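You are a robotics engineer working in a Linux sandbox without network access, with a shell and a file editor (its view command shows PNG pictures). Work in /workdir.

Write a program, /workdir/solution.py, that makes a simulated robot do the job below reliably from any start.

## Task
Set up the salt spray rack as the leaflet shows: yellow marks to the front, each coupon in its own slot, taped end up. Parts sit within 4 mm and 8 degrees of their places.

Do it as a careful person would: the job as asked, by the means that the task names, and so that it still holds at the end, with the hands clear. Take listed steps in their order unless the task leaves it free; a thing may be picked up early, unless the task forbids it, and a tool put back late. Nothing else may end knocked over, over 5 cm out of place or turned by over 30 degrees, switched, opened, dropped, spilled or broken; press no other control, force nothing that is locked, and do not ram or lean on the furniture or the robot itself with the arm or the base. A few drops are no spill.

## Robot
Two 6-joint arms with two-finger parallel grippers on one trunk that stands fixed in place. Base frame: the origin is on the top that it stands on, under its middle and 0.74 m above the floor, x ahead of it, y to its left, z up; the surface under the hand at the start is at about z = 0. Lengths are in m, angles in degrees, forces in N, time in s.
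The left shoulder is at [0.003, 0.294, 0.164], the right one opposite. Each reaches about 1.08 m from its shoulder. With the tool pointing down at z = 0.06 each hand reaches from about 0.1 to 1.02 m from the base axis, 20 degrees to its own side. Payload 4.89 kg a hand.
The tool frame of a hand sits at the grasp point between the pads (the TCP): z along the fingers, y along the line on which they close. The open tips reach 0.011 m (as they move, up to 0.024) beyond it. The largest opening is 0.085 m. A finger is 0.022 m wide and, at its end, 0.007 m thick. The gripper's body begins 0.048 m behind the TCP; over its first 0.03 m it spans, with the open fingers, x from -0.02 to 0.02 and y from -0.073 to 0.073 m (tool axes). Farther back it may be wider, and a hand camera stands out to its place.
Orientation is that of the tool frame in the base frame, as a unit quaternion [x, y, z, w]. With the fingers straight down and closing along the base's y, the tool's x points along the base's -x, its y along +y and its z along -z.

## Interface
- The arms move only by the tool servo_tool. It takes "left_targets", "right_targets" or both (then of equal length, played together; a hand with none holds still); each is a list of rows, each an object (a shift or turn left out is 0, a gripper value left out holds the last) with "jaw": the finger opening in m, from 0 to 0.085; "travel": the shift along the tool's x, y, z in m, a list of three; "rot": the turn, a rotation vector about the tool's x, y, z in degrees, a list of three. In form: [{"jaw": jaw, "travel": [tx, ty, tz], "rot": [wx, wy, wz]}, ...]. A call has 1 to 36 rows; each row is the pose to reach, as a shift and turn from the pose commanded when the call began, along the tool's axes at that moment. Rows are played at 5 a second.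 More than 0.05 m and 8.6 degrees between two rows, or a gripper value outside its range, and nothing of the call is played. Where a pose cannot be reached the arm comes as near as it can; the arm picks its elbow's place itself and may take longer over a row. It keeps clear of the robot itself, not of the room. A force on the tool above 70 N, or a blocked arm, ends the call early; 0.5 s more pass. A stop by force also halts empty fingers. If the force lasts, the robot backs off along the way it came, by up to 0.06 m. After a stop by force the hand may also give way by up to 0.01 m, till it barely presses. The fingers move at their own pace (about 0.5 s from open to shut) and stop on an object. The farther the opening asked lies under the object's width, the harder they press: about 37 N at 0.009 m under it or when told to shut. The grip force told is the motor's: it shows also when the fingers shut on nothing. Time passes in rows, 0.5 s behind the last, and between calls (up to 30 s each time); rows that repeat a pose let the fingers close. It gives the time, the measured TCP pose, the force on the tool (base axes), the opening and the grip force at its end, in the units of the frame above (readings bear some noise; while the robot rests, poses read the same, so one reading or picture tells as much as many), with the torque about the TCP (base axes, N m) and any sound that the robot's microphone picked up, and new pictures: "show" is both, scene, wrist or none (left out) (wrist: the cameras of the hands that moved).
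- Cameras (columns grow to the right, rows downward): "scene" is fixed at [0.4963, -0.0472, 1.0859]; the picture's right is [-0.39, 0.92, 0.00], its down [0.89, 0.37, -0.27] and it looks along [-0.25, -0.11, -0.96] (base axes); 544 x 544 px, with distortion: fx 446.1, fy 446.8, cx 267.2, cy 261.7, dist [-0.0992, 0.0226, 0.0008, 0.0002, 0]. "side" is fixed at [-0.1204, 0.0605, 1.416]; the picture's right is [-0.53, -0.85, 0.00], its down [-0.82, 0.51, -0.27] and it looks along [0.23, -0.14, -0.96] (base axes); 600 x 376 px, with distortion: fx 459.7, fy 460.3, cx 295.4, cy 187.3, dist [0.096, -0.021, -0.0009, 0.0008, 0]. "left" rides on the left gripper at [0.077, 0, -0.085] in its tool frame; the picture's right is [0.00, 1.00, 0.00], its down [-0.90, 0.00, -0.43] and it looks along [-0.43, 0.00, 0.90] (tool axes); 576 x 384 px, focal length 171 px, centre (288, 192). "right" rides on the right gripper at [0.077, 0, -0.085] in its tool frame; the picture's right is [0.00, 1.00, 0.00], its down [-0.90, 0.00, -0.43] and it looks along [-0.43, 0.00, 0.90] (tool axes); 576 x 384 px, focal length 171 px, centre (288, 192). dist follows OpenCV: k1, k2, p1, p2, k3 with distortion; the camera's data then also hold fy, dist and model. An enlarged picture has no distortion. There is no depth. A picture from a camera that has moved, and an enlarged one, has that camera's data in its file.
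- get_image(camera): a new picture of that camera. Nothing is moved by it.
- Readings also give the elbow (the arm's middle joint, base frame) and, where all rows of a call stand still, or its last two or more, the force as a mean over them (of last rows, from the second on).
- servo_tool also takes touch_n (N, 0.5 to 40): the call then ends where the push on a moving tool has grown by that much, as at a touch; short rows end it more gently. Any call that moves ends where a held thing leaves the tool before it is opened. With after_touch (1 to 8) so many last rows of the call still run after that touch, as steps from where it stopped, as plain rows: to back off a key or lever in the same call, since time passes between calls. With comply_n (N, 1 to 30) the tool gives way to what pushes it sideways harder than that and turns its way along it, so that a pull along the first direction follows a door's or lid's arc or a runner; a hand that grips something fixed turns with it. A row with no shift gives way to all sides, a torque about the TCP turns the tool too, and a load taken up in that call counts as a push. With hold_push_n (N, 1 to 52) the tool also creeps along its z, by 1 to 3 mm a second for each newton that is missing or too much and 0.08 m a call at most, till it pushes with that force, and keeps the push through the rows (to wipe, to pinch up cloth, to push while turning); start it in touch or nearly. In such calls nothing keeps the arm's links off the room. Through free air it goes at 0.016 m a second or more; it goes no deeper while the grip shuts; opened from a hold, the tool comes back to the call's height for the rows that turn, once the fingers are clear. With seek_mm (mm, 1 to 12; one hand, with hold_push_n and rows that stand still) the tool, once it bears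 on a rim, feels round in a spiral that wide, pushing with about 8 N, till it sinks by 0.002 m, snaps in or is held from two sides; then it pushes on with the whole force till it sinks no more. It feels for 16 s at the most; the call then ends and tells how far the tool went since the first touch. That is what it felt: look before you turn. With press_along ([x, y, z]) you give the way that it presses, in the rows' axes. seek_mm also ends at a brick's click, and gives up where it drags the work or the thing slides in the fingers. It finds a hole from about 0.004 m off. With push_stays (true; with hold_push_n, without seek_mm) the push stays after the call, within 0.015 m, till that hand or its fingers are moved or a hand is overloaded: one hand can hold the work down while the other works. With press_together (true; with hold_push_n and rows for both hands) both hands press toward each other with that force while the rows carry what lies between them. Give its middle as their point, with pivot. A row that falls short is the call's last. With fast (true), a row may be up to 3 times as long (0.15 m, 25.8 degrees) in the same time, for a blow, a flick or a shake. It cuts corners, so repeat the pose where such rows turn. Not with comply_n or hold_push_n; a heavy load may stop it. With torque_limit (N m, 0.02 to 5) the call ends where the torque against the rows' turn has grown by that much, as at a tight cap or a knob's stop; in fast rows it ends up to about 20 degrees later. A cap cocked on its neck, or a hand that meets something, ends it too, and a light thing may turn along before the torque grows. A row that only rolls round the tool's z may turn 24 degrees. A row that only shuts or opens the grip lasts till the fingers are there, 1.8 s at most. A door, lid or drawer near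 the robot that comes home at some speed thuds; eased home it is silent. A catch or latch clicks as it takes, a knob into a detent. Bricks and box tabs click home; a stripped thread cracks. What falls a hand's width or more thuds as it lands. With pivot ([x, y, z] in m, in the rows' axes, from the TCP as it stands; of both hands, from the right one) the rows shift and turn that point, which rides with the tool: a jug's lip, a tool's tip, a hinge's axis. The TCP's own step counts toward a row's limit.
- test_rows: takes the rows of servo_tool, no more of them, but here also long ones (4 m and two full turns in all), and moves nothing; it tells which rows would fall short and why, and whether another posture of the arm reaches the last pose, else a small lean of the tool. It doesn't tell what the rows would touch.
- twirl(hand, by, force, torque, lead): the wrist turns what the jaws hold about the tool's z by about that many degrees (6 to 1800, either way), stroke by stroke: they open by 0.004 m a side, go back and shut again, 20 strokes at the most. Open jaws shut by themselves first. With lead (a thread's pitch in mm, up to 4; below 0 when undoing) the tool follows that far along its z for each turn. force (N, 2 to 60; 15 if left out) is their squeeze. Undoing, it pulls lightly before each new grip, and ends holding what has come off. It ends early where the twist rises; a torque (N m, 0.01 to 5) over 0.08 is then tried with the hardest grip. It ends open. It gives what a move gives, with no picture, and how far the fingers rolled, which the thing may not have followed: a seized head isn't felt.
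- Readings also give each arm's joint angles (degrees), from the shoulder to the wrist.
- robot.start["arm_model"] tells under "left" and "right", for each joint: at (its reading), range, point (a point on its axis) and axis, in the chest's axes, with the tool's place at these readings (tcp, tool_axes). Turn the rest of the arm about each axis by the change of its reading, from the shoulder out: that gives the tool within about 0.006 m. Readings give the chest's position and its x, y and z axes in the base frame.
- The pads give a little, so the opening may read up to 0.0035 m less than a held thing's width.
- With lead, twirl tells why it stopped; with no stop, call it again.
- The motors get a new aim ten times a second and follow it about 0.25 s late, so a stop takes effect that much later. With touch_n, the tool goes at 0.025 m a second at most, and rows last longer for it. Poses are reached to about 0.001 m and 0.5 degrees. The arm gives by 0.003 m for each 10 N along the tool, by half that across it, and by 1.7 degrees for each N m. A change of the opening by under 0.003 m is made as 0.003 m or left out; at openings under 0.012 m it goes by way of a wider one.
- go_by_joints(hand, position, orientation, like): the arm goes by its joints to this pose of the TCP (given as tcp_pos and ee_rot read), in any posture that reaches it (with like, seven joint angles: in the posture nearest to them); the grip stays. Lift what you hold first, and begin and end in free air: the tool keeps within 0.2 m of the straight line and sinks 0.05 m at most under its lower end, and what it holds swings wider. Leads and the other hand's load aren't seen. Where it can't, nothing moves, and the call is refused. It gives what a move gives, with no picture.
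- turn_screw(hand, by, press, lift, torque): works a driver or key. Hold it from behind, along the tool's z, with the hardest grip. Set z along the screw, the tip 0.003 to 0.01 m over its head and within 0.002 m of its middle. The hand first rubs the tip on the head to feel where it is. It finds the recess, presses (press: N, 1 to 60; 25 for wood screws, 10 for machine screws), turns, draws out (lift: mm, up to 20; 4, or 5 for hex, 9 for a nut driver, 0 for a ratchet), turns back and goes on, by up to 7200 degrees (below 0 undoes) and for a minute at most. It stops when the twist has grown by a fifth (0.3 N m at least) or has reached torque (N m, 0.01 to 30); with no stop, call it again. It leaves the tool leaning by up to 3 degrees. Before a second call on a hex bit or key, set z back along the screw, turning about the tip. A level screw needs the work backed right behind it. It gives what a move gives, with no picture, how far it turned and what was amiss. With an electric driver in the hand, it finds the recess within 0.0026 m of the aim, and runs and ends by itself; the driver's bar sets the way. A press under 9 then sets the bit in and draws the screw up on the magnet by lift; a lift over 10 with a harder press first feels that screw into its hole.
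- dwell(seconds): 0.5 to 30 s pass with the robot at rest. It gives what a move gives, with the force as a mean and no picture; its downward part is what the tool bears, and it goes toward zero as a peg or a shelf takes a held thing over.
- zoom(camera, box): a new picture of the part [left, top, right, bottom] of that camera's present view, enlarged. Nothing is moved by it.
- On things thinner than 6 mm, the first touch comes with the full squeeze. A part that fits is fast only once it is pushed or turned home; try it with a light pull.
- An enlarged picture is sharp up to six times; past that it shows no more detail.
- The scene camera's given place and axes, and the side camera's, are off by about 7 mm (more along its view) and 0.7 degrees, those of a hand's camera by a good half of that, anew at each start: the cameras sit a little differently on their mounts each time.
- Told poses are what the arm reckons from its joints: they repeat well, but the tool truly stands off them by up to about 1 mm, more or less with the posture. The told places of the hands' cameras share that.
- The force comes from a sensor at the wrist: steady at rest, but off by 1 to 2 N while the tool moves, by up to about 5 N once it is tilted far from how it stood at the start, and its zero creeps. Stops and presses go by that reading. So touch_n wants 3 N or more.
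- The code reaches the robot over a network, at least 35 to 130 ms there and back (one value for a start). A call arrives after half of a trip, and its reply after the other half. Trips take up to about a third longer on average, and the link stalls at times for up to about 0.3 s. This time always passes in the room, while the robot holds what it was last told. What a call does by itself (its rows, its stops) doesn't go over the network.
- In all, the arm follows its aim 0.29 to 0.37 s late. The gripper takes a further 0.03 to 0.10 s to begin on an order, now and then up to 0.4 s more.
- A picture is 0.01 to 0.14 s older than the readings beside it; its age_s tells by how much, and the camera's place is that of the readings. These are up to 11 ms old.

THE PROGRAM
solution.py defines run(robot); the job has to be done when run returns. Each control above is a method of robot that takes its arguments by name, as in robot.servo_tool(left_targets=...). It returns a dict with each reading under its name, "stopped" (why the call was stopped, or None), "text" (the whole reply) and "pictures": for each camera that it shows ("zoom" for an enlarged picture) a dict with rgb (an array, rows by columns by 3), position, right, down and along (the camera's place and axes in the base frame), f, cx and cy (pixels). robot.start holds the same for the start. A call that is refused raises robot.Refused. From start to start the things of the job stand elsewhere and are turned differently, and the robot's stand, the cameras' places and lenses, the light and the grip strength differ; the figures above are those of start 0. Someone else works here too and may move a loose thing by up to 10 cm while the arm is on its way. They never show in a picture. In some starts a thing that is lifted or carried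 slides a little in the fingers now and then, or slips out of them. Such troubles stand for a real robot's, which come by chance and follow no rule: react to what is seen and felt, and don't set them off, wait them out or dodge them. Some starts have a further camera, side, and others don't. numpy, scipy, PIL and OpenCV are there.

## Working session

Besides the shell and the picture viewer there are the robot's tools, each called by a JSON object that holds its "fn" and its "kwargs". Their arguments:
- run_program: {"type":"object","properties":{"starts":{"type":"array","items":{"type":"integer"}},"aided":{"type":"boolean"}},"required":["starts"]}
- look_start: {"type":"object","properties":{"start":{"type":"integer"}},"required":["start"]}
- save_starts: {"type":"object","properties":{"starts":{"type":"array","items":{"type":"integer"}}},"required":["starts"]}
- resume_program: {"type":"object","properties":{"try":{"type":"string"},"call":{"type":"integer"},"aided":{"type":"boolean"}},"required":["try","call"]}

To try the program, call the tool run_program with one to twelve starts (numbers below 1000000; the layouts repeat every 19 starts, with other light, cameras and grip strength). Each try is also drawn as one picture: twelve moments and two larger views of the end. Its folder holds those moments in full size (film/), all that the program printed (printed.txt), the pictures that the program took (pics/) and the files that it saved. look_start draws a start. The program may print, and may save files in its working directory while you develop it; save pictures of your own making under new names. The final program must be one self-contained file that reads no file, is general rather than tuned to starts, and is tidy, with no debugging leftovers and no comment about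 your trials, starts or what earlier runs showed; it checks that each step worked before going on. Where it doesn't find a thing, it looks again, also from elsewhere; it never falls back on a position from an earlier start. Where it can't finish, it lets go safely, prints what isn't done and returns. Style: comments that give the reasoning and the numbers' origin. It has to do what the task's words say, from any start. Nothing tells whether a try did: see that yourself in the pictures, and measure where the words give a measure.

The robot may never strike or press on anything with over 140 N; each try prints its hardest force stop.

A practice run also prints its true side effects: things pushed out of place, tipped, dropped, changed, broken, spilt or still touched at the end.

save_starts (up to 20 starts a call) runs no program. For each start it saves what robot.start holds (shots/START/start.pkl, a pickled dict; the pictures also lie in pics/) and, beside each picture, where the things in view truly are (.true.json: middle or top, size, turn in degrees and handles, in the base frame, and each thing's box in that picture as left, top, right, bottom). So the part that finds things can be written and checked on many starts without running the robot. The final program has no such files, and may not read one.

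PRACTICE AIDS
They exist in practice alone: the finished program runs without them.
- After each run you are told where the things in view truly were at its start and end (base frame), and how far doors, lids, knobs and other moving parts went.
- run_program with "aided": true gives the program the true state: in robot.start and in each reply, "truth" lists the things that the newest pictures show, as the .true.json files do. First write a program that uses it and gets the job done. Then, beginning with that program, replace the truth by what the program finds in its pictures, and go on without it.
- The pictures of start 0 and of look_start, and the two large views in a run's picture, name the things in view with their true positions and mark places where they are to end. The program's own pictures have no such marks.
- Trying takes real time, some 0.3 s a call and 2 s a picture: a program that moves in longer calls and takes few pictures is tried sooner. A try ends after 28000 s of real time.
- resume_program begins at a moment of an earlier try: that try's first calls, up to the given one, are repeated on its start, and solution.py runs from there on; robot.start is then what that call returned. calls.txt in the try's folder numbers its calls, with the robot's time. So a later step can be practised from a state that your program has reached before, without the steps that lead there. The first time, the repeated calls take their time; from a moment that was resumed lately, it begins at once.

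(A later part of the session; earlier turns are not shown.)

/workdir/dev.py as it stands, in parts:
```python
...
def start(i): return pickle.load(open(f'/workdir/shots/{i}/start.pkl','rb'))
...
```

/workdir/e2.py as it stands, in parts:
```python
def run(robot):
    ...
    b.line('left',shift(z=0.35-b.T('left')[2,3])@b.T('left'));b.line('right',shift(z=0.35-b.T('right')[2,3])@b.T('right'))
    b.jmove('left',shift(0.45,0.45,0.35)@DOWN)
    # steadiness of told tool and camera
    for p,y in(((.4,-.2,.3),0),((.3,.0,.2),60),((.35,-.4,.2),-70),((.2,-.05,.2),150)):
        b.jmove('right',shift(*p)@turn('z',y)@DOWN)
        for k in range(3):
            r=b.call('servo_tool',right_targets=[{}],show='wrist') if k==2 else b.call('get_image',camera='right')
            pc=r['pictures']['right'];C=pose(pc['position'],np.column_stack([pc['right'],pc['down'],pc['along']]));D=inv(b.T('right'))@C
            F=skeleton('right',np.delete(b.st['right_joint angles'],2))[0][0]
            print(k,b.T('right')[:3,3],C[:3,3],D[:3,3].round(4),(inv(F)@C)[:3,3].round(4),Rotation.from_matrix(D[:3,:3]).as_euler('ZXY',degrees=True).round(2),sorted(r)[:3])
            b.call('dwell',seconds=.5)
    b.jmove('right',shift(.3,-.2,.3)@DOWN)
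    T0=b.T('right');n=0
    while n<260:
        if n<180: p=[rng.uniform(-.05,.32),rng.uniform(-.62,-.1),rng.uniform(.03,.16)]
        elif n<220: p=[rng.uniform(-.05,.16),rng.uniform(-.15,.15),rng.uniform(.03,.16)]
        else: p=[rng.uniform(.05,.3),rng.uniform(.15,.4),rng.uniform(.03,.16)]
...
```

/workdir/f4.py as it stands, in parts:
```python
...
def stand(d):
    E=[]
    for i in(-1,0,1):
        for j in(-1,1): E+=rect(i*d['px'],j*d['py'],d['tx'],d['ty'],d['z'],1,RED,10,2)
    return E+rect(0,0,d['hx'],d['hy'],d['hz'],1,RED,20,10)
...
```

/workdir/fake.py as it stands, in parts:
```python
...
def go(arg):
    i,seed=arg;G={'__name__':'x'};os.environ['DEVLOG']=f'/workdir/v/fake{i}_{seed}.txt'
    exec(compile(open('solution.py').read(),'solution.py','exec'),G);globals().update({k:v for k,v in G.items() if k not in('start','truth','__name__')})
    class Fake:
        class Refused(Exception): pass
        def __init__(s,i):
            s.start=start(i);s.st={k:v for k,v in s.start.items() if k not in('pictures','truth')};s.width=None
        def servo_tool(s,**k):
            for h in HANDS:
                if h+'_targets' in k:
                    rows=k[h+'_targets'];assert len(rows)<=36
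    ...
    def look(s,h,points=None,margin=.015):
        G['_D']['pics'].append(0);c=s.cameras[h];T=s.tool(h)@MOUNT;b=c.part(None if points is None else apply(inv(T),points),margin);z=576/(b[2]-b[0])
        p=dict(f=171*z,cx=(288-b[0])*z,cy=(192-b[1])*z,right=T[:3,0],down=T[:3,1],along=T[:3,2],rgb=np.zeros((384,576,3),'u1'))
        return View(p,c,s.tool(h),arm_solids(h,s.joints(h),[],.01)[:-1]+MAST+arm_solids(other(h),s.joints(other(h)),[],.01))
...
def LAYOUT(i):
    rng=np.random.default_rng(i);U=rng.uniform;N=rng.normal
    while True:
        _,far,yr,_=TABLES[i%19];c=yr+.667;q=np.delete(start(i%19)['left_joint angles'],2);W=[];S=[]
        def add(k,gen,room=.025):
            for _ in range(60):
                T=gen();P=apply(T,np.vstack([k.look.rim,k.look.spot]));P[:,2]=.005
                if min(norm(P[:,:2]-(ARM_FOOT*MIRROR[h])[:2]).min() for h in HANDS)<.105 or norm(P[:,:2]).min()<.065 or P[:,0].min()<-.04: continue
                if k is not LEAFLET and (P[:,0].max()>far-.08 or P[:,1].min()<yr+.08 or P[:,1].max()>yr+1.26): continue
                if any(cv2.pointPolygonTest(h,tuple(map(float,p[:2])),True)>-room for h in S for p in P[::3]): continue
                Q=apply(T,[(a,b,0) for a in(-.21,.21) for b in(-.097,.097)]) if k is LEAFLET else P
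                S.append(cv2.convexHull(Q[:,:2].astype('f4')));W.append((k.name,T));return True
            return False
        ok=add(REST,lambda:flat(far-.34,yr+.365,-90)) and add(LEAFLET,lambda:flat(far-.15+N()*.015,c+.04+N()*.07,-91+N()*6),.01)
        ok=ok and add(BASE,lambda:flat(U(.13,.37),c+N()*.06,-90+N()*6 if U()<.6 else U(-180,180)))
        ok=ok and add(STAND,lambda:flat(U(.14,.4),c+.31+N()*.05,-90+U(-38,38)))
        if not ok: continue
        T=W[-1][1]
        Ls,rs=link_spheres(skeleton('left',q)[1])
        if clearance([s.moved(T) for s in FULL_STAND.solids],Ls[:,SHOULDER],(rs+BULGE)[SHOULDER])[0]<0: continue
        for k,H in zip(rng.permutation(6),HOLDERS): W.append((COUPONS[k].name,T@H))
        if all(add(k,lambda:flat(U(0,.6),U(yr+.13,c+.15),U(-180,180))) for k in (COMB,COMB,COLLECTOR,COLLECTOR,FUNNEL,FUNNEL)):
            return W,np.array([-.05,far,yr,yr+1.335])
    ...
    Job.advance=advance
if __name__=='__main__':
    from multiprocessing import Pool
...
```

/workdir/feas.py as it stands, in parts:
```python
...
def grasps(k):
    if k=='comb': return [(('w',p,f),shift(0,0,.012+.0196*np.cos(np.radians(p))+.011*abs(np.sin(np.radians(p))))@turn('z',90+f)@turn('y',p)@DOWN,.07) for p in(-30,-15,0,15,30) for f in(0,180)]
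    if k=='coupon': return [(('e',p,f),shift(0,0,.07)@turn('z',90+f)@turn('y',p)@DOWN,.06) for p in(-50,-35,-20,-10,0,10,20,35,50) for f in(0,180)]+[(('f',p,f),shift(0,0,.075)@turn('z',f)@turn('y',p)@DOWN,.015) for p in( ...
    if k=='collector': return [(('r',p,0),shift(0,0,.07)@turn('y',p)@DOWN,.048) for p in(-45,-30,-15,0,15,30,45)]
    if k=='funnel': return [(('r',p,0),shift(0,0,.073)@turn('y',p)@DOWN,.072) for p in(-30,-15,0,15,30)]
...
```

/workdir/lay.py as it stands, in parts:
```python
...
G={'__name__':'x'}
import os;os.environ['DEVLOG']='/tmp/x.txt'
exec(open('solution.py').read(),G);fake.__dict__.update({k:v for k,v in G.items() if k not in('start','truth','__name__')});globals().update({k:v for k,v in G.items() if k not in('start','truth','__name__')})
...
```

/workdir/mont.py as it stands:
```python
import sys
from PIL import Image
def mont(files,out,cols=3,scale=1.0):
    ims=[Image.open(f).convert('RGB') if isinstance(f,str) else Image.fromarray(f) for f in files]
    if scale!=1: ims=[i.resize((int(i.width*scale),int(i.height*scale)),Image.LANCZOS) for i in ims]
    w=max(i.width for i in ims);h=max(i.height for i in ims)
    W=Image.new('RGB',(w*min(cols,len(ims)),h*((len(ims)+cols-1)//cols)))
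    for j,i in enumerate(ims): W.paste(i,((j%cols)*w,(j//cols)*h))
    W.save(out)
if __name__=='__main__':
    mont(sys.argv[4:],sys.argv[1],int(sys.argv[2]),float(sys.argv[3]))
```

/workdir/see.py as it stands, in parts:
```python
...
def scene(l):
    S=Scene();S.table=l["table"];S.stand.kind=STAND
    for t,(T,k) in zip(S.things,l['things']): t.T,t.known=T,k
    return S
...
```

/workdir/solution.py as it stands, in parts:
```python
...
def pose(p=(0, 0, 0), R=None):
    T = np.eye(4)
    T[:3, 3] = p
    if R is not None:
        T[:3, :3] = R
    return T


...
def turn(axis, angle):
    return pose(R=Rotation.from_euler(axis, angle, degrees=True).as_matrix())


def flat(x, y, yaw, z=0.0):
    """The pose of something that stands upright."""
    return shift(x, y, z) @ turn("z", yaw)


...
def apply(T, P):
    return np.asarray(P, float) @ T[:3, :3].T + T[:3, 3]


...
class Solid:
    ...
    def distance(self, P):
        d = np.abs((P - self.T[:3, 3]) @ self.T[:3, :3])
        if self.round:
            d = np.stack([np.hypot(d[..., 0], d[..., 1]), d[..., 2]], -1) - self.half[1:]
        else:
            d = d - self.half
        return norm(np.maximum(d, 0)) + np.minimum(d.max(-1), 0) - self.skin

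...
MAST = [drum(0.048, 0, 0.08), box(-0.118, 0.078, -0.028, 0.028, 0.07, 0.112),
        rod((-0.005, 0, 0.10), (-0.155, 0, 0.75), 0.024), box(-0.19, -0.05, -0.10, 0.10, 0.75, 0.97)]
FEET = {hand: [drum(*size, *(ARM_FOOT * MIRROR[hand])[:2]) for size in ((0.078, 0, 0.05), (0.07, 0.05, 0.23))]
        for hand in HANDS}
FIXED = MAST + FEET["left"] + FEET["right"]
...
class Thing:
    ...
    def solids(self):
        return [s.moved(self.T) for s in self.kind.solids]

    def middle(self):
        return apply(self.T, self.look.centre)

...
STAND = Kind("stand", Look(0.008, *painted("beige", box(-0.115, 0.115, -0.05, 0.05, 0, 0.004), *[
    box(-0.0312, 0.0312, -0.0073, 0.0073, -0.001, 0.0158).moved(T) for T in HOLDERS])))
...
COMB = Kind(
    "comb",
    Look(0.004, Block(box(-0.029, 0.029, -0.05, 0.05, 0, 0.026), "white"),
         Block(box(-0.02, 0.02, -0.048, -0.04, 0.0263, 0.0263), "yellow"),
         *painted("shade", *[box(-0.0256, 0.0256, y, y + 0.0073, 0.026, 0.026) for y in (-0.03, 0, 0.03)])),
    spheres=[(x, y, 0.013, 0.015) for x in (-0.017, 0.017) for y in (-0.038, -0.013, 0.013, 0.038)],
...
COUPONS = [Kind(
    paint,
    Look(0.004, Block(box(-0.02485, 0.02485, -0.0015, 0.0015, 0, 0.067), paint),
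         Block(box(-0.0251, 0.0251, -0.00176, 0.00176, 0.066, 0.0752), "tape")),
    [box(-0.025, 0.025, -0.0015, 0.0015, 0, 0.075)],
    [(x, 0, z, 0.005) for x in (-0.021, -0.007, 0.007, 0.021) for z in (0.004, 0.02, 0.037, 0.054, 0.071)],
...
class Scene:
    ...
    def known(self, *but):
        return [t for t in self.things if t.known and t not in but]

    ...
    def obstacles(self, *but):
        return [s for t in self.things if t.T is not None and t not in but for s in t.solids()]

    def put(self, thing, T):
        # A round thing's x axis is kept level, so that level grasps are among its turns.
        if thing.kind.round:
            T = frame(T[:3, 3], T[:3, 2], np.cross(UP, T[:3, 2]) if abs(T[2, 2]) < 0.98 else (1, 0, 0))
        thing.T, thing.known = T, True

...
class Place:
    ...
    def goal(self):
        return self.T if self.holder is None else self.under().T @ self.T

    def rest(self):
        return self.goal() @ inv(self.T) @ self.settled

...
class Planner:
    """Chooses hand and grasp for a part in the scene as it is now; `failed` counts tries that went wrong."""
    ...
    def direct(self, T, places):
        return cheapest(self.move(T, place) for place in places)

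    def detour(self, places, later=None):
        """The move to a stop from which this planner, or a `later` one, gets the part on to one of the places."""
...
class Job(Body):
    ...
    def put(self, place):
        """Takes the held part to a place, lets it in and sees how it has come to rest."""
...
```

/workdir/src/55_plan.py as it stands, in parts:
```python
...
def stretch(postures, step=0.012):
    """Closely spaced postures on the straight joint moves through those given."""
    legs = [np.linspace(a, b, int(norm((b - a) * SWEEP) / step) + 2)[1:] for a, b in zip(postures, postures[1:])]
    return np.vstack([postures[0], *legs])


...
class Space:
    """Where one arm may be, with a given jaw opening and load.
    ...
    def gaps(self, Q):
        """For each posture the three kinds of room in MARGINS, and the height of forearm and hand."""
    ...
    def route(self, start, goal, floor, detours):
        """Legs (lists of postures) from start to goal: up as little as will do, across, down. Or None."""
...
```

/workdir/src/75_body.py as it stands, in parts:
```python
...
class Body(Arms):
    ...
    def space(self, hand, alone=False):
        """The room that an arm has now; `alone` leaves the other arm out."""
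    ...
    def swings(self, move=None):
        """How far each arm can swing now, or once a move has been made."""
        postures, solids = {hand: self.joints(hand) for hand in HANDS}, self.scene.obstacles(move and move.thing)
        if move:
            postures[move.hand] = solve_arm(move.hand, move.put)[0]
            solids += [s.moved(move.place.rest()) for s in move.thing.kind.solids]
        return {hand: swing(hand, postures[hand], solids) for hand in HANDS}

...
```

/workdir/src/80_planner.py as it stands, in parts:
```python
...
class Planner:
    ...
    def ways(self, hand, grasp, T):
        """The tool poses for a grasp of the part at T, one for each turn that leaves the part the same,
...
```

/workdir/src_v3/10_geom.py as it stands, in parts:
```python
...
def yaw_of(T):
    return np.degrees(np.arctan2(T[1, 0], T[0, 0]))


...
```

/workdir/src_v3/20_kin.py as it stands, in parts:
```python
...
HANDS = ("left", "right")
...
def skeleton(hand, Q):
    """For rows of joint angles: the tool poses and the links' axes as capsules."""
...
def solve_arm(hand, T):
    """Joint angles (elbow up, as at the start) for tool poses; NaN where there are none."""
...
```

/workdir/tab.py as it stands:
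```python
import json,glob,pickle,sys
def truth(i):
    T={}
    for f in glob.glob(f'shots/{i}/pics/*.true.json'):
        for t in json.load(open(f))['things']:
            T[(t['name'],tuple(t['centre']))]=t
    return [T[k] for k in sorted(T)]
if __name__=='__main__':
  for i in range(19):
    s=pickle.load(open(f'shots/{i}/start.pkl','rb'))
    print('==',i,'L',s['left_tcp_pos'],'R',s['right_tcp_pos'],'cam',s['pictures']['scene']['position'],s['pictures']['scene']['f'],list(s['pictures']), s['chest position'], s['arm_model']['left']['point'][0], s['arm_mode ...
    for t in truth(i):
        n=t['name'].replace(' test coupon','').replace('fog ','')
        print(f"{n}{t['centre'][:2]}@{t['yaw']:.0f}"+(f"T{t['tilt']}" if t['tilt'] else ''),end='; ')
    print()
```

View /workdir/v/a.png

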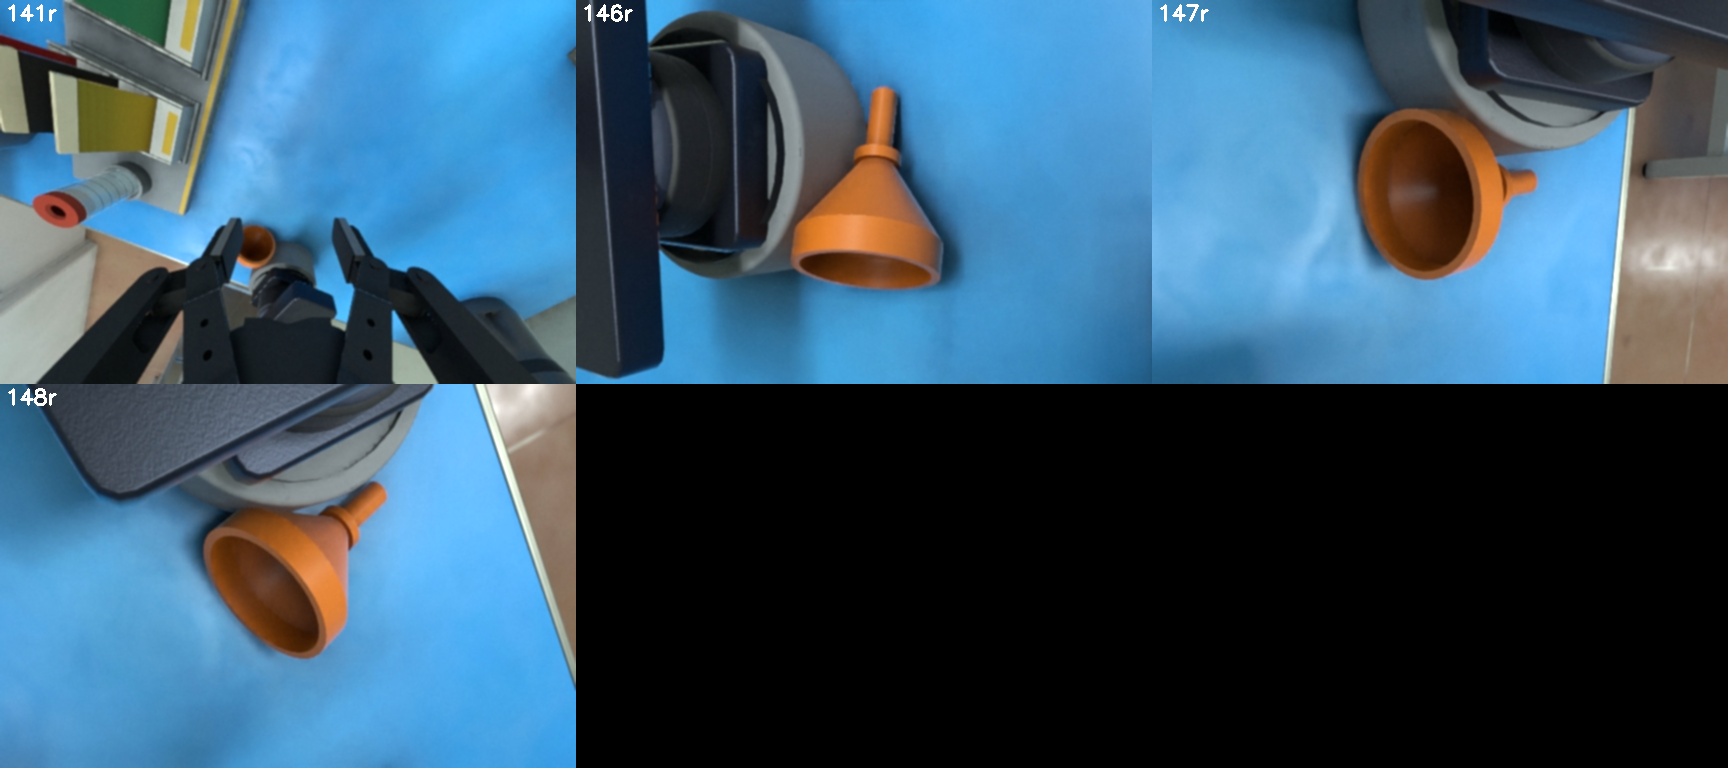

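```bash
cd /workdir && cat src/70_scene.py; grep -E "Not in" v/rand2.txt | cut -c1-200; wc -l v/rand2.txt
```

```text
# ------------------------------------------------------------------ what is where
# How far a thing may be from where it is thought to be: as it stood or in its seat (about
# upright axes), after a fall (about its own) and between the pads (about the tool's).
AT_REST = slack((3, 3, 0.5), (1.5, 1.5, 3))
CAPTIVE = slack((0.8, 0.8, 0), (0, 0, 0.8))
ANYHOW = slack((5, 5, 5), (8, 8, 8))
SEATED = slack((1.5, 1.5, 0.7), (1, 1, 1))
SLIDING = slack((6, 0.7, 0.7), (0.7, 0.7, 0.7))
SWINGING = slack((7, 7, 1), (2, 2, 6))
ADRIFT = slack((3, 3, 3), (0, 0, 0))  # what the two hands' cameras may differ by
# A score is the share of a thing's edges times that of its colours which the views bear out.
# Close views give about 0.5 to 0.8 where it is and under 0.2 where it is not; far ones less.
LIKELY, SURE = 0.13, 0.3
# Of its edges alone a thing has over 0.32 borne out where it is, and mostly under 0.2 where it is not.
IN_PLACE = 0.27
Match = namedtuple("Match", "score T edges shown")
MARKS = [PAINT_NAMES.index(paint) for paint in ("yellow", "tape", "cap")]


def offset(kind, A, B):
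    """How far apart two poses of a thing are, for all that one can see: (m at its middle, degrees)."""
    far = norm(apply(A, kind.look.centre) - apply(B, kind.look.centre))
    if kind.round:
        return far, angle(A[:3, 2], B[:3, 2])
    return far, min(gap(A @ a, B)[1] for a in kind.alike)


def within(kind, A, B, far, turned):
    return bool(np.all(np.less(offset(kind, A, B), (far, turned))))


class Scene:
    """The things on the table, as the pictures have shown them."""

    def __init__(self):
        kinds = (LEAFLET, BASE, FULL_STAND, REST, COMB, COMB, FUNNEL, FUNNEL, COLLECTOR, COLLECTOR, *COUPONS)
        self.things = [Thing(kind) for kind in kinds]
        self.leaflet, self.base, self.stand, self.rest = self.things[:4]
        self.parts = self.things[4:]
        self.table = None
        self.rng = np.random.default_rng(0)

    def known(self, *but):
        return [t for t in self.things if t.known and t not in but]

    def lost(self):
        return [t for t in self.things if not t.known]

    def hiding(self, thing):
        return [s.moved(t.T) for t in self.known(thing) for s in t.look.solids]

    def obstacles(self, *but):
        return [s for t in self.things if t.T is not None and t not in but for s in t.solids()]

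    def put(self, thing, T):
        # A round thing's x axis is kept level, so that level grasps are among its turns.
        if thing.kind.round:
            T = frame(T[:3, 3], T[:3, 2], np.cross(UP, T[:3, 2]) if abs(T[2, 2]) < 0.98 else (1, 0, 0))
        thing.T, thing.known = T, True

    def match(self, thing, T, views, play, axes=None, reach=0.008):
        """The best fit near T, with its score, its share of edges alone and how many edge points the views show."""
        hiding = self.hiding(thing)
        if play is None or (thing not in self.parts and play is not ADRIFT):
            play, axes = STANDING, pose(apply(T, thing.look.centre))
        T = fit(thing.look, T, views, hiding, play, axes, reach)
        shown, edges, colours = agreement(thing.look, T, views, hiding)
        share = edges * min(shown / 25, 1)
        return Match(share * colours, T, share, shown)

    def best(self, thing, starts, views, play, axes=None, reach=0.008):
        return max((self.match(thing, T, views, play, axes, reach) for T in starts), key=lambda m: m.score)[:2]

    def refit(self, thing, views, play=AT_REST):
        """Brings a thing's pose up to date if the views bear it out; tells whether they do.

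        Lines that run side by side are easily mistaken, so it stays near its pose unless one farther off is clearly better.
        If it was at rest and its edges are still there, its colours matter little: they change with what it mirrors."""
        near, far = (self.match(thing, thing.T, views, play, pose(thing.middle()), reach) for reach in (0.002, 0.008))
        best = far if far.score > 1.2 * near.score else near
        settled = thing not in self.parts or (play is AT_REST and near.edges > IN_PLACE + 0.08)
        if best.score < (LIKELY if settled else SURE):
            return False
        self.put(thing, best.T)
        return True

    def confirm(self, thing, T, views):
        """Fits a holder that can only be close to T; tells whether it may be there, for others often hide most of it."""
        match = self.match(thing, T, views, CAPTIVE, pose(apply(T, thing.look.centre)), 0.002)
        self.put(thing, match.T if match.score >= LIKELY else T)
        return match.score >= LIKELY or match.shown < 50

    def tell_ends(self, thing, views):
        """Turns a thing end for end, about any of its axes, if the views have its mark elsewhere.

        A mark counts for a pose where it is seen, and against it where it ought to be."""
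        look, hiding = thing.look, self.hiding(thing)
        mark = np.isin(look.spot_paint, MARKS)

        def evidence(T):
            return sum(facing[mark] @ (suits[mark] - 0.3) for facing, suits in (colours(look, T, v, hiding) for v in views))

        axes = "xyz" if thing in self.parts else "z"
        turned = max((thing.T @ shift(*look.centre) @ turn(axis, 180) @ shift(*-look.centre) for axis in axes), key=evidence)
        if evidence(turned) > evidence(thing.T) + 0.5:
            self.put(thing, turned)

    def exposed(self, thing, T, views):
        """Whether the views show the thing's faces; a coupon seen along its plane has under 12 points in view."""
        return sum(colours(thing.look, T, view, self.hiding(thing))[0].sum() for view in views) > 18

    def refit_held(self, thing, tool, views):
        """The pose of a held thing, or None if it is not seen.

        Most likely it sits as it did; it may have slid down between the pads, and least
        likely it has swung about them. Each score is weighed by that."""
        axes = frame(tool[:3, 3], tool[:3, 1], -UP)
        slid = [pose(far * axes[:3, 0]) @ thing.T for far in (0, 0.008, 0.016, 0.024, -0.008)]
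        tries = [(1, slid[:1], 0 * SEATED), (0.92, slid[:1], SEATED), (0.85, slid, SLIDING)]
        tries += [(0.72 - abs(swing) / 200, [axes @ turn("z", swing) @ inv(axes) @ T for T in slid], SWINGING)
                  for swing in (0, -15, 15, -30, 30, -45, 45)]
        most, best = LIKELY, None
        for weight, starts, play in tries:
            if most < 0.75 * weight:
                score, T = self.best(thing, starts, views, play, axes, 0.003 if len(starts) == 1 else 0.008)
                if score * weight > most and (play is not SWINGING or score > SURE and self.exposed(thing, T, views)):
                    most, best = score * weight, T
        return best

    def anchor(self, view, thing):
        """Shifts a view so that it shows a thing just where that is held to be."""
        score, T = self.best(thing, [thing.T], [view], ADRIFT, pose(thing.middle()))
        if score >= LIKELY:
            view.told = thing.T @ inv(T) @ view.told

    def review(self, views, X):
        """Marks the things near the point X as lost that the views show not to be there."""
        for thing in [t for t in self.known() if norm(t.middle()[:2] - X[:2]) < 0.2 + t.look.size]:
            near = self.match(thing, thing.T, views, AT_REST, pose(thing.middle()), 0.002)
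            if near.shown >= 50 and near.edges < IN_PLACE:
                far = self.match(thing, thing.T, views, AT_REST, pose(thing.middle()))
                thing.known = far.score >= SURE and within(thing.kind, far.T, thing.T, 0.008, 10)

    def possible(self, thing, T):
        """Whether a thing could be at T: between the walls, and in no other thing deeper than its seat lets it."""
        P = apply(T, thing.look.spot[:60])
        _, far, right, left = self.table
        beyond = np.max([P[:, 0] - far, P[:, 1] - left, right - P[:, 1]], 0)
        if beyond.max() > 0.03 or beyond.mean() > 0.005:
            return False
        for other_thing in self.known(thing):
            inside = np.min([s.distance(P) for s in other_thing.solids()], 0) < 0.001
            if inside.mean() > (0.55 if thing in self.parts and other_thing.kind is not thing.kind else 0.2):
                return False
        return True

    def find(self, thing, views, area, hints=(), tumbled=False, least=LIKELY, not_at=()):
        """Searches the views for a thing: colours and hints say roughly where it may be, edges settle it."""
        def admitted(T):
            X = apply(T, thing.look.centre)
            in_view = any(view.shows(view.project(X)) for view in views)
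            return in_view and all(norm(X - wrong) > 0.02 for wrong in not_at) and self.possible(thing, T)

        if not views:
            return False
        clues = [Clues(view, thing.look, self.known(thing), self.table) for view in views]
        found = [self.match(thing, T, views, ANYHOW) for T in hints]
        starts = []
        for lie in [*thing.kind.lies, None] if tumbled and thing in self.parts else [np.eye(4)]:
            own = []
            for gain, T in candidates(thing.look, clues, area, lie, self.rng):
                if len(own) < 6 and not any(within(thing.kind, T, old, 0.2 * thing.look.size, 12) for _, old, _ in own):
                    own.append((gain, T, ANYHOW if lie is None else None))
            starts += own
        enough = max(0, 0.4 * max(start[0] for start in starts))
        found += [self.match(thing, T, views, play, reach=0.012 + 0.04 * thing.look.size) for gain, T, play in starts if gain > enough]
        found = [match for match in found if match.score >= least and admitted(match.T)]
        if found:
            self.put(thing, max(found, key=lambda match: match.score).T)
        return bool(found)

    def take_stock(self, views):
        """Finds all but the coupons, and with that how the cameras truly sit.

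        Till they are set right all scores are low, so the things that are hardest to mistake come first."""
        others = (LEAFLET, BASE, FULL_STAND, REST, COMB, FUNNEL, COLLECTOR)
        for kinds, least in (((FUNNEL,), 0.08), ((LEAFLET, BASE), LIKELY), (others, 0.2), (others, 0.25)):
            things = [thing for thing in self.things if thing.kind in kinds]
            for thing in things:
                thing.known = thing.known and self.match(thing, thing.T, views, None).score >= least
            for thing in things:
                if not thing.known and not self.find(thing, views, self.table, least=least):
                    thing.T = None
            calibrate(self.known(), views, self.hiding)

    def vacant_holders(self):
        return [T for T in self.stand.T @ HOLDERS if all(norm(t.T[:3, 3] - T[:3, 3]) > 0.01 for t in self.known())]

    def sort_coupons(self, views):
        """Tells by their colours which coupon stands in which holder of the stand."""
        self.stand.kind = STAND
        coupons, spots = [t for t in self.things if t.kind in COUPONS], list(self.stand.T @ HOLDERS)
        hiding = [self.hiding(None) + [s.moved(beside) for beside in spots if beside is not T for s in COUPONS[0].solids]
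                  for T in spots]
        suits = [[agreement(t.look, T, views, solids)[2] for T, solids in zip(spots, hiding)] for t in coupons]
        for i, j in zip(*linear_sum_assignment(suits, maximize=True)):
            self.put(coupons[i], spots[j])
        for coupon in coupons:
            coupon.known = self.refit(coupon, views)
116 0 32s 523 comb:l1.7 {'Trouble: there is no comb that can be taken.': 14, 'Not in place: comb, red, purple, black, nickel, brass, green, collector, collector, funnel, funnel.': 1} []
135 0 21s 521 comb:l1.8 {'Trouble: there is no comb that can be taken.': 14, 'Not in place: comb, red, purple, black, nickel, brass, green, collector, collector, funnel, funnel.': 1} []
42 v/rand2.txt
```

```bash
cd /workdir && cat > gs.py <<'E'
# how often a moved or dropped part cannot be taken: gs.py kind n
import sys,os,time
from dev import *
import fake
os.environ['DEVLOG']='/tmp/x.txt';G={'__name__':'x'}
exec(open('solution.py').read(),G);L={k:v for k,v in G.items() if k not in('start','truth','__name__')};fake.__dict__.update(L);globals().update(L)
def world(n,name):
    rng=np.random.default_rng(n);i=100+n
    W,tab=fake.LAYOUT(i)
    class R: pass
    R.start=start(i%19);j=G['_D']['job']=Job(R);s=j.scene;s.table=tab;s.stand.kind=STAND;j.may_swing=True
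    for nm,T in W: s.put([t for t in s.things if t.name==nm and not t.known][0],T)
    ks=[k for k,p in enumerate(j.places) if p.kind.name==name or name=='coupon' and p.kind in COUPONS];k=rng.choice(ks)
    for p in j.places[:k]:
        p.part=[t for t in s.known(*[q.part for q in j.places]) if t.kind is p.kind][0];s.put(p.part,p.rest())
    p=j.places[k];t=[t for t in s.known(*[q.part for q in j.places]) if t.kind is p.kind][0]
    a,b=t.middle(),p.goal()[:3,3];sol=s.obstacles(t)+FIXED
    def ok(T):
        P=apply(T,np.vstack([t.look.spot,t.look.rim]));return min(x.distance(P).min() for x in sol)>.0005 and P[:,0].max()<tab[1] and P[:,0].min()>tab[0] and P[:,1].min()>tab[2]
    rests=t.kind.rests[:1] if t.kind is COMB else t.kind.rests[-1:]
    while True:
        X=a+rng.uniform()**2*(b-a)+rng.normal(0,.04,3);T=flat(*X[:2],rng.uniform(0,360))@rests[0]
        if ok(T): break
    if t.kind.round:
        d=turn('z',rng.uniform(0,360))[:3,0]*.002
        for _ in range(rng.integers(60)):
            if not ok(pose(d)@T): break
            T=pose(d)@T
    s.put(t,T);return j,t,[p]
def one(a):
    j,t,own=world(*a);P=Planner(j,t,j.failed);t0=time.time()
    m=P.direct(t.T,own) or P.detour(own)
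    r='ok' if m else 'NONE'
    if not m and hasattr(P,'shove') and P.shove(): r='SHOVE'
    if m and m.cost>14: r='dear'
    near=min([(min(x.distance(apply(t.T,t.look.spot)).min() for x in o.solids()),o.name) for o in j.scene.known(t)]+[(min(x.distance(apply(t.T,t.look.spot)).min() for x in S),n) for n,S in(('mast',MAST),('foot',FEET['left']+FEET['right']))])
    return r,a[0],near[1],round(near[0]*1e3),t.middle().round(2).tolist(),round(time.time()-t0)
if __name__=='__main__':
    from multiprocessing import Pool
    for name in sys.argv[2:]:
        with Pool(2) as p: R=p.map(one,[(n,name) for n in range(int(sys.argv[1]))],1)
        print(name,Counter(r[0] for r in R));[print('  ',*r) for r in R if r[0] not in('ok','dear')];sys.stdout.flush()
E
export OMP_NUM_THREADS=1; sleep 200; grep -E "Not in" v/rand2.txt | cut -c1-200; wc -l v/rand2.txt; timeout 370 python3 gs.py 60 funnel
```

```text
116 0 32s 523 comb:l1.7 {'Trouble: there is no comb that can be taken.': 14, 'Not in place: comb, red, purple, black, nickel, brass, green, collector, collector, funnel, funnel.': 1} []
135 0 21s 521 comb:l1.8 {'Trouble: there is no comb that can be taken.': 14, 'Not in place: comb, red, purple, black, nickel, brass, green, collector, collector, funnel, funnel.': 1} []
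147 0 26s 541 comb:r1.8 {'Trouble: there is no comb that can be taken.': 14, 'Not in place: comb, red, purple, black, nickel, brass, green, collector, collector, funnel, funnel.': 1} []
60 v/rand2.txt
funnel Counter({'ok': 58, 'NONE': 2})
   NONE 30 foot 2 [0.12, -0.5, 0.02] 0
   NONE 35 base 3 [0.34, 0.15, 0.02] 0
```

```bash
cd /workdir && export OMP_NUM_THREADS=1; grep -c "no way" v/rand2.txt; grep "no way" v/rand2.txt | cut -c1-400; time timeout 560 python3 gs.py 150 funnel collector coupon comb; python3 lay.py 116 135 147 133
```

```text
4
133 0 271s 674 comb:l1.8 comb:r2.2 comb:l11.6 red:l0.6 purp:l0.8 blac:l0.5 nick:l0.9 gree:l0.9 bras:r0.9 coll:r0.4 coll:l1.0 funn:r0.9 funn:r1.9 {'Trouble: there is no way to the comb.': 1} []
113 0 1172s 408 comb:r2.0 comb:l2.2 comb:l2.1 red:l0.5 purp:r0.7 nick:l0.8 blac:l1.0 gree:l0.6 bras:l0.8 coll:l0.3 coll:l0.7 funn:r0.4 funn:l0.3 {'Trouble: there is no way to the comb.': 1} []
146 0 17s 491 comb:l2.0 comb:l2.3 comb:l3.0 comb:l4.0 red:l0.7 purp:l0.7 blac:l0.8 nick:l1.0 gree:l0.7 bras:r0.7 coll:r0.4 coll:l0.9 funn:l0.4 funn:r0.8 {'Trouble: there is no way to the comb.': 2} []
151 0 20s 496 comb:r1.9 comb:l2.1 purp:r0.7 red:l0.8 nick:l0.6 blac:l0.6 gree:l0.8 bras:l0.8 coll:r0.5 coll:r0.9 funn:r0.3 funn:l1.0 funn:l2.0 funn:l2.5 {'Trouble: there is no way to the funnel.': 2} []
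funnel Counter({'ok': 145, 'NONE': 4, 'dear': 1})
   NONE 30 foot 2 [0.12, -0.5, 0.02] 0
   NONE 35 base 3 [0.34, 0.15, 0.02] 0
   NONE 129 foot 1 [0.09, -0.31, 0.02] 0
   NONE 147 rest 2 [0.31, -0.47, 0.02] 0
collector Counter({'ok': 136, 'dear': 8, 'NONE': 6})
   NONE 0 foot 48 [0.17, -0.51, 0.02] 0
   NONE 13 funnel 3 [0.29, -0.11, 0.02] 1
   NONE 41 foot 1 [0.12, -0.33, 0.02] 1
   NONE 61 base 1 [0.11, -0.09, 0.02] 1
   NONE 63 mast 2 [0.07, 0.0, 0.02] 1
   NONE 70 base 2 [0.09, 0.02, 0.02] 1
coupon Counter({'ok': 115, 'dear': 34, 'NONE': 1})
   NONE 97 funnel 6 [0.07, 0.11, 0.0] 1
comb Counter({'ok': 143, 'NONE': 7})
   NONE 52 collector 16 [0.21, -0.44, 0.01] 0
   NONE 55 base 6 [0.36, 0.05, 0.01] 0
   NONE 77 base 2 [0.31, -0.09, 0.01] 0
   NONE 90 foot 5 [0.11, -0.53, 0.01] 0
   NONE 104 rest 5 [0.41, -0.26, 0.01] 0
   NONE 112 base 1 [0.24, -0.01, 0.01] 0
   NONE 116 funnel 2 [0.29, -0.2, 0.01] 0
real	6m27.659s
user	12m30.987s
sys	0m1.291s
```

View /workdir/v/a.png

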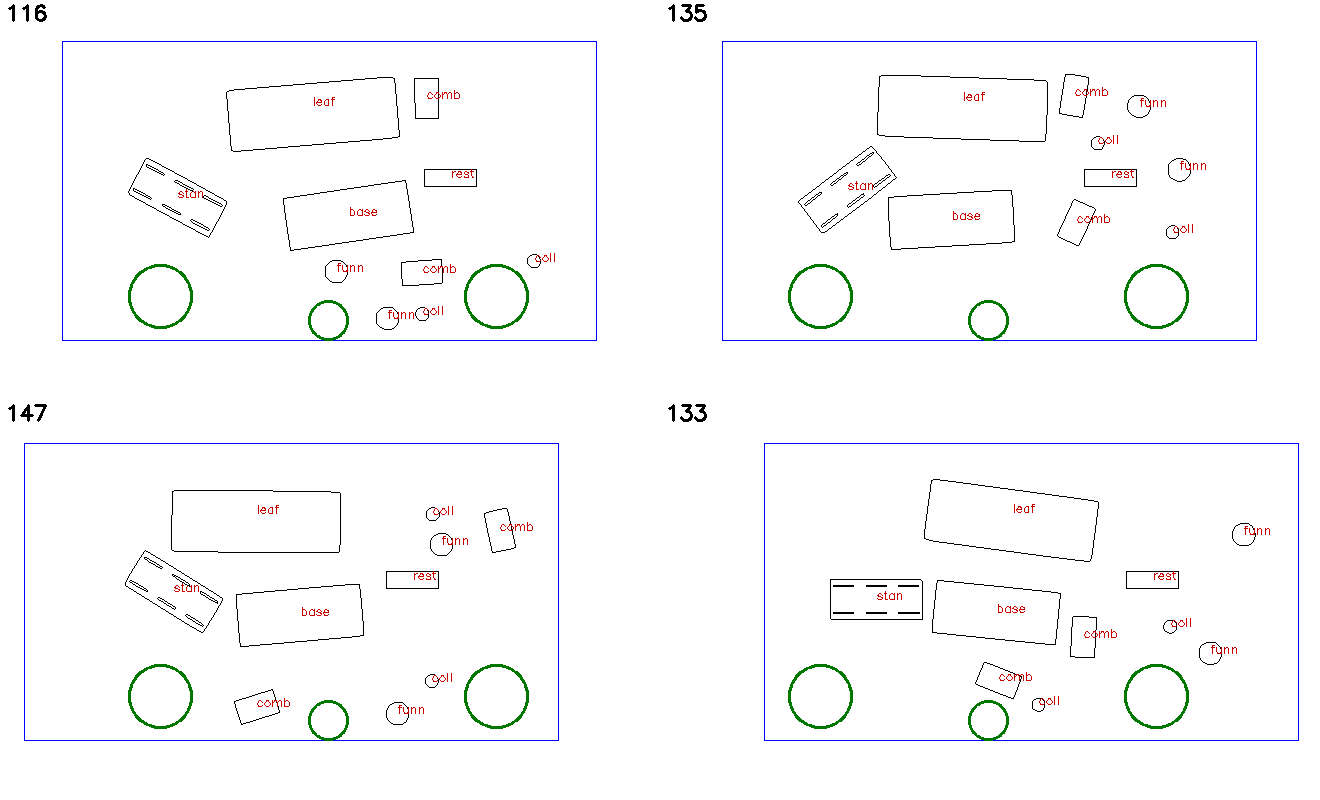

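```bash
cd /workdir && export OMP_NUM_THREADS=1; grep -E "\[[0-9]{2,}s\]|NO ROUTE|TROUBLE" v/fake113_0.txt | cut -c1-150 | head -30; grep -E "pick|TROUBLE|detour" v/fake147_0.txt | head -5; python3 - <<'E'
import gs
from gs import *
W,tab=fake.LAYOUT(147)
class R: pass
R.start=start(147%19);j=G['_D']['job']=Job(R);s=j.scene;s.table=tab;s.stand.kind=STAND;j.may_swing=True
for nm,T in W: s.put([t for t in s.things if t.name==nm and not t.known][0],T)
print(j.swings())
for t in s.things[4:6]:
    P=Planner(j,t,j.failed);print(t.T[:3,3],yaw_of(t.T))
    for h in HANDS: print(h,[(i,len(P.ways(h,g,t.T)[0])) for i,g in enumerate(COMB.grasps) if len(P.ways(h,g,t.T)[0])])
    for h in HANDS:
        for g in COMB.grasps[:6]:
            q=solve_arm(h,t.T@g.T);print(h,q,Space(h,.068,P.solids,tab,j.swings()[h]).gaps(q)*1e3 if not np.isnan(q).any() else '')
E
```

```text
  54.5   drive -> NO ROUTE left [-15.  -40.   90.   50.   90.    2.4] [-150.     0.    25.    25.    90.     2.4] 
  54.5   drive -> NO ROUTE left [-15.  -40.   90.   50.   90.    2.4] [105.    0.   25.   25.   90.    2.4] 
  54.5   drive -> NO ROUTE right [  83.5   28.7   61.6  125.8  109.5 -127.7] [   0.   -20.    70.    50.    90.  -127.7] [3s]
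  54.5   drive -> NO ROUTE left [-15.  -40.   90.   50.   90.    2.4] [  0.  -20.   70.   50.   90.    2.4] 
  54.5   drive -> NO ROUTE right [  83.5   28.7   61.6  125.8  109.5 -127.7] [ 72.7  -0.8  76.2  55.8 119.7 -25.4] [4s]
  54.5   drive -> NO ROUTE right [  83.5   28.7   61.6  125.8  109.5 -127.7] [   0.   -20.    70.    50.    90.  -127.7] [4s]
  54.5   drive -> NO ROUTE left [-15.  -40.   90.   50.   90.    2.4] [  0.  -20.   70.   50.   90.    2.4] 
  54.5   drive -> NO ROUTE left [-15.  -40.   90.   50.   90.    2.4] [-75.  -20.   70.   50.   90.    2.4] 
  54.5   drive -> NO ROUTE right [  83.5   28.7   61.6  125.8  109.5 -127.7] [   0.   -20.    70.    50.    90.  -127.7] [4s]
  54.5   drive -> NO ROUTE left [-15.  -40.   90.   50.   90.    2.4] [  0.  -20.   70.   50.   90.    2.4] 
  54.5   drive -> NO ROUTE right [  83.5   28.7   61.6  125.8  109.5 -127.7] [  40.     9.3   78.    60.9   57.9 -102.6] [4s]
  54.5   drive -> NO ROUTE right [  83.5   28.7   61.6  125.8  109.5 -127.7] [   0.   -20.    70.    50.    90.  -127.7] [4s]
  54.5   drive -> NO ROUTE left [-15.  -40.   90.   50.   90.    2.4] [  0.  -20.   70.   50.   90.    2.4] 
  54.5   drive -> NO ROUTE left [-15.  -40.   90.   50.   90.    2.4] [-75.  -40.   90.   50.   90.    2.4] 
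  54.5   drive -> NO ROUTE left [-15.  -40.   90.   50.   90.    2.4] [-150.     0.    25.    25.    90.     2.4] 
  54.5   drive -> NO ROUTE left [-15.  -40.   90.   50.   90.    2.4] [105.    0.   25.   25.   90.    2.4] 
  54.5   drive -> NO ROUTE left [-15.  -40.   90.   50.   90.    2.4] [105.    0.   25.   25.   90.    2.4] 
  54.5   drive -> NO ROUTE left [-15.  -40.   90.   50.   90.    2.4] [-150.     0.    25.    25.    90.     2.4] 
  54.5   drive -> NO ROUTE right [  83.5   28.7   61.6  125.8  109.5 -127.7] [   0.   -20.    70.    50.    90.  -127.7] [4s]
  54.5   drive -> NO ROUTE left [-15.  -40.   90.   50.   90.    2.4] [  0.  -20.   70.   50.   90.    2.4] 
  54.5   drive -> NO ROUTE right [  83.5   28.7   61.6  125.8  109.5 -127.7] [ 72.7  -0.8  76.2  55.8 119.7 -25.4] [3s]
  54.5   drive -> NO ROUTE right [  83.5   28.7   61.6  125.8  109.5 -127.7] [   0.   -20.    70.    50.    90.  -127.7] [3s]
  54.5   drive -> NO ROUTE left [-15.  -40.   90.   50.   90.    2.4] [  0.  -20.   70.   50.   90.    2.4] 
  54.5   drive -> NO ROUTE left [-15.  -40.   90.   50.   90.    2.4] [-75.  -20.   70.   50.   90.    2.4] 
  54.5   drive -> NO ROUTE right [  83.5   28.7   61.6  125.8  109.5 -127.7] [   0.   -20.    70.    50.    90.  -127.7] [4s]
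  54.5   drive -> NO ROUTE left [-15.  -40.   90.   50.   90.    2.4] [  0.  -20.   70.   50.   90.    2.4] 
  54.5   drive -> NO ROUTE right [  83.5   28.7   61.6  125.8  109.5 -127.7] [  40.     9.3   78.    60.9   57.9 -102.6] [3s]
  54.5   drive -> NO ROUTE right [  83.5   28.7   61.6  125.8  109.5 -127.7] [   0.   -20.    70.    50.    90.  -127.7] [3s]
  54.5   drive -> NO ROUTE left [-15.  -40.   90.   50.   90.    2.4] [  0.  -20.   70.   50.   90.    2.4] 
  54.5   drive -> NO ROUTE left [-15.  -40.   90.   50.   90.    2.4] [-75.  -40.   90.   50.   90.    2.4] 
 148.2  pick comb right cost 1.8 g5 w58 lean 15/15  call 58
 177.3  detour -> comb None 
 177.3  TROUBLE there is no comb that can be taken
 197.7  detour -> comb None 
 197.7  TROUBLE there is no comb that can be taken
{'left': (np.float64(-365.0), np.float64(313.0)), 'right': (np.float64(-309.9), np.float64(368.1))}
[0.  0.2 0. ] -162.51290991687375
left [(3, 1), (7, 1), (12, 1), (19, 1), (23, 1), (27, 1), (31, 1), (36, 1), (39, 1), (47, 1), (51, 1), (55, 1), (59, 1), (63, 1), (71, 1)]
right [(0, 1), (1, 1), (2, 1), (5, 1), (7, 1), (10, 1), (11, 1), (18, 1), (21, 1), (22, 1), (25, 1), (27, 1), (28, 1), (30, 1), (31, 1), (33, 1), (34, 1), (35, 1), (46, 1), (49, 1), (50, 1), (51, 1), (53, 1), (58, 1), (59, 1), (61, 1)]
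left [[ 63.1 -23.4 159.4 136.   90.   -9.4]] [[ 13.   50.  -12.6  13. ]]
left [[ 63.1 -23.4 159.4 136.   90.  170.6]] [[ 13.   50.  -12.6  13. ]]
left [[nan nan nan nan nan nan]] 
left [[ 65.4 -11.9 149.2 122.5  91.8  -6.9]] [[13.7 50.  25.  13.7]]
left [[nan nan nan nan nan nan]] 
left [[nan nan nan nan nan nan]] 
right [[ 79.7  27.7 105.5 133.2  90.  152.2]] [[13.  50.  -3.5 13. ]]
right [[ 79.7  27.7 105.5 133.2  90.  -27.8]] [[13.  50.  -3.5 13. ]]
right [[ 82.5  33.4  92.3 112.1  96.3 155.7]] [[13.7 50.  24.8 13.7]]
right [[ 76.3  24.5 117.1 154.5  82.3 149.7]] [[ 13.7  50.  -17.8  13.7]]
right [[ 76.3  24.5 117.1 154.5  82.3 -30.3]] [[ 13.7  50.  -17.8  13.7]]
right [[ 82.5  33.4  92.3 112.1  96.3 -24.3]] [[13.7 50.  25.  13.7]]
[ 0.5 -0.4  0. ] -77.7387308152522
left []
right []
left [[nan nan nan nan nan nan]] 
left [[nan nan nan nan nan nan]] 
left [[nan nan nan nan nan nan]] 
left [[nan nan nan nan nan nan]] 
left [[nan nan nan nan nan nan]] 
left [[nan nan nan nan nan nan]] 
right [[-20.2   7.6 135.5 143.1  90.  -32.5]] [[ 13.  -14.6  25.   13. ]]
right [[-20.2   7.6 135.5 143.1  90.  147.5]] [[ 13.  -14.6  25.   13. ]]
right [[-26.4   4.6 146.2 162.6  80.7 -37.7]] [[ 13.7 -13.1  25.   13.7]]
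right [[-15.7  13.3 124.2 124.1  97.  -27.1]] [[ 13.7 -12.4  25.   13.7]]
right [[-15.7  13.3 124.2 124.1  97.  152.9]] [[ 13.7 -12.4  25.   13.7]]
right [[-26.4   4.6 146.2 162.6  80.7 142.3]] [[ 13.7 -13.1  25.   13.7]]
```

```bash
cd /workdir && export OMP_NUM_THREADS=1; head -14 v/fake113_0.txt | cut -c1-130; python3 - <<'E'
import gs
from gs import *
W,tab=fake.LAYOUT(113)
class R: pass
R.start=start(113%19);j=G['_D']['job']=Job(R);s=j.scene;s.table=tab;s.stand.kind=STAND;j.may_swing=True
for nm,T in W: s.put([t for t in s.things if t.name==nm and not t.known][0],T)
a=np.array([83.5,28.7,61.6,125.8,109.5,-127.7]);b=np.array([72.7,-0.8,76.2,55.8,119.7,-25.4]);l=np.array([-15.,-40,90,50,90,2.4])
j.state['right_joint angles']=np.insert(a,2,0);j.state['left_joint angles']=np.insert(l,2,0)
sp=j.space('right');print(j.swings(),skeleton('right',[a,b])[0][:,:3,3]*1e3,skeleton('left',l)[0][:,:3,3]*1e3)
print(sp.gaps(stretch([a,b],.03))*1e3)
print(sp.route(b,a,.1,True));print(sp.route(a,b,.1,True))
E
```

```text
   0.0  survey 
  54.5   drive -> NO ROUTE left [-15.  -40.   90.   50.   90.    2.4] [-150.     0.    25.    25.    90.     2.4] 
  54.5   drive -> NO ROUTE left [-15.  -40.   90.   50.   90.    2.4] [105.    0.   25.   25.   90.    2.4] 
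  54.5   drive -> NO ROUTE right [  83.5   28.7   61.6  125.8  109.5 -127.7] [   0.   -20.    70.    50.    90.  -127.7] [3s]
  54.5   drive -> NO ROUTE left [-15.  -40.   90.   50.   90.    2.4] [  0.  -20.   70.   50.   90.    2.4] 
  54.5   drive -> NO ROUTE right [  83.5   28.7   61.6  125.8  109.5 -127.7] [ 72.7  -0.8  76.2  55.8 119.7 -25.4] [4s]
  54.5   drive -> NO ROUTE right [  83.5   28.7   61.6  125.8  109.5 -127.7] [   0.   -20.    70.    50.    90.  -127.7] [4s]
  54.5   drive -> NO ROUTE left [-15.  -40.   90.   50.   90.    2.4] [  0.  -20.   70.   50.   90.    2.4] 
  54.5   drive -> NO ROUTE left [-15.  -40.   90.   50.   90.    2.4] [-75.  -20.   70.   50.   90.    2.4] 
  54.5   drive -> NO ROUTE right [  83.5   28.7   61.6  125.8  109.5 -127.7] [   0.   -20.    70.    50.    90.  -127.7] [4s]
  54.5   drive -> NO ROUTE left [-15.  -40.   90.   50.   90.    2.4] [  0.  -20.   70.   50.   90.    2.4] 
  54.5   drive -> NO ROUTE right [  83.5   28.7   61.6  125.8  109.5 -127.7] [  40.     9.3   78.    60.9   57.9 -102.6] [4s]
  54.5   drive -> NO ROUTE right [  83.5   28.7   61.6  125.8  109.5 -127.7] [   0.   -20.    70.    50.    90.  -127.7] [4s]
  54.5   drive -> NO ROUTE left [-15.  -40.   90.   50.   90.    2.4] [  0.  -20.   70.   50.   90.    2.4] 
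{'left': (np.float64(-354.0), np.float64(324.0)), 'right': (np.float64(-255.5), np.float64(422.5))} [[ 98.8 390.8 407.1]
 [164.6 -36.7 456.2]] [[217.5 323.5 499.5]]
[[ 50.   50.   -2.9 379.8]
 [ 50.   50.  -10.4 380.3]
 [ 50.   50.  -12.  380.9]
 [ 50.   50.  -12.3 381.9]
 [ 50.   50.  -12.7 383.1]
 [ 50.   50.  -13.3 384.6]
 [ 50.   50.  -11.7 386.3]
 [ 50.   50.  -12.7 388.2]
 [ 50.   50.  -12.6 390.2]
 [ 50.   50.   -9.1 392.5]
 [ 50.   50.   -2.7 394.9]
 [ 50.   50.    6.1 397.4]
 [ 50.   50.    5.6 400. ]
 [ 50.   50.   10.7 402.7]
 [ 50.   50.   20.2 405.6]
 [ 50.   50.   21.7 408.4]
 [ 50.   50.   19.7 411.4]
 [ 50.   50.   18.4 414.3]
 [ 50.   50.   17.8 417.3]
 [ 50.   50.   17.5 420.4]
 [ 50.   50.   17.  423.5]
 [ 50.   50.   16.2 426.6]
 [ 50.   50.   15.4 429.8]]
[[array([ 72.7,  -0.8,  76.2,  55.8, 119.7, -25.4]), array([ 72.7,  -0. ,  72.4,  52.8, 119.7, -25.4])], (array([ 72.7,  -0. ,  72.4,  52.8, 119.7, -25.4]), array([ 81.3,  -1.3,  91.5,  86.1, 112.7, -43.4])), (array([ 81.3,  -1.3,  91.5,  86.1, 112.7, -43.4]), array([ 83.2,  26.1,  64.5, 125.5, 103.4, -97.9])), (array([ 83.2,  26.1,  64.5, 125.5, 103.4, -97.9]), array([  85.2,   28.3,   64.9,  127.8,  105.8, -109.2])), (array([  85.2,   28.3,   64.9,  127.8,  105.8, -109.2]), array([  83.5,   28.7,   61.6,  125.8,  109.5, -127.7]))]
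None
```

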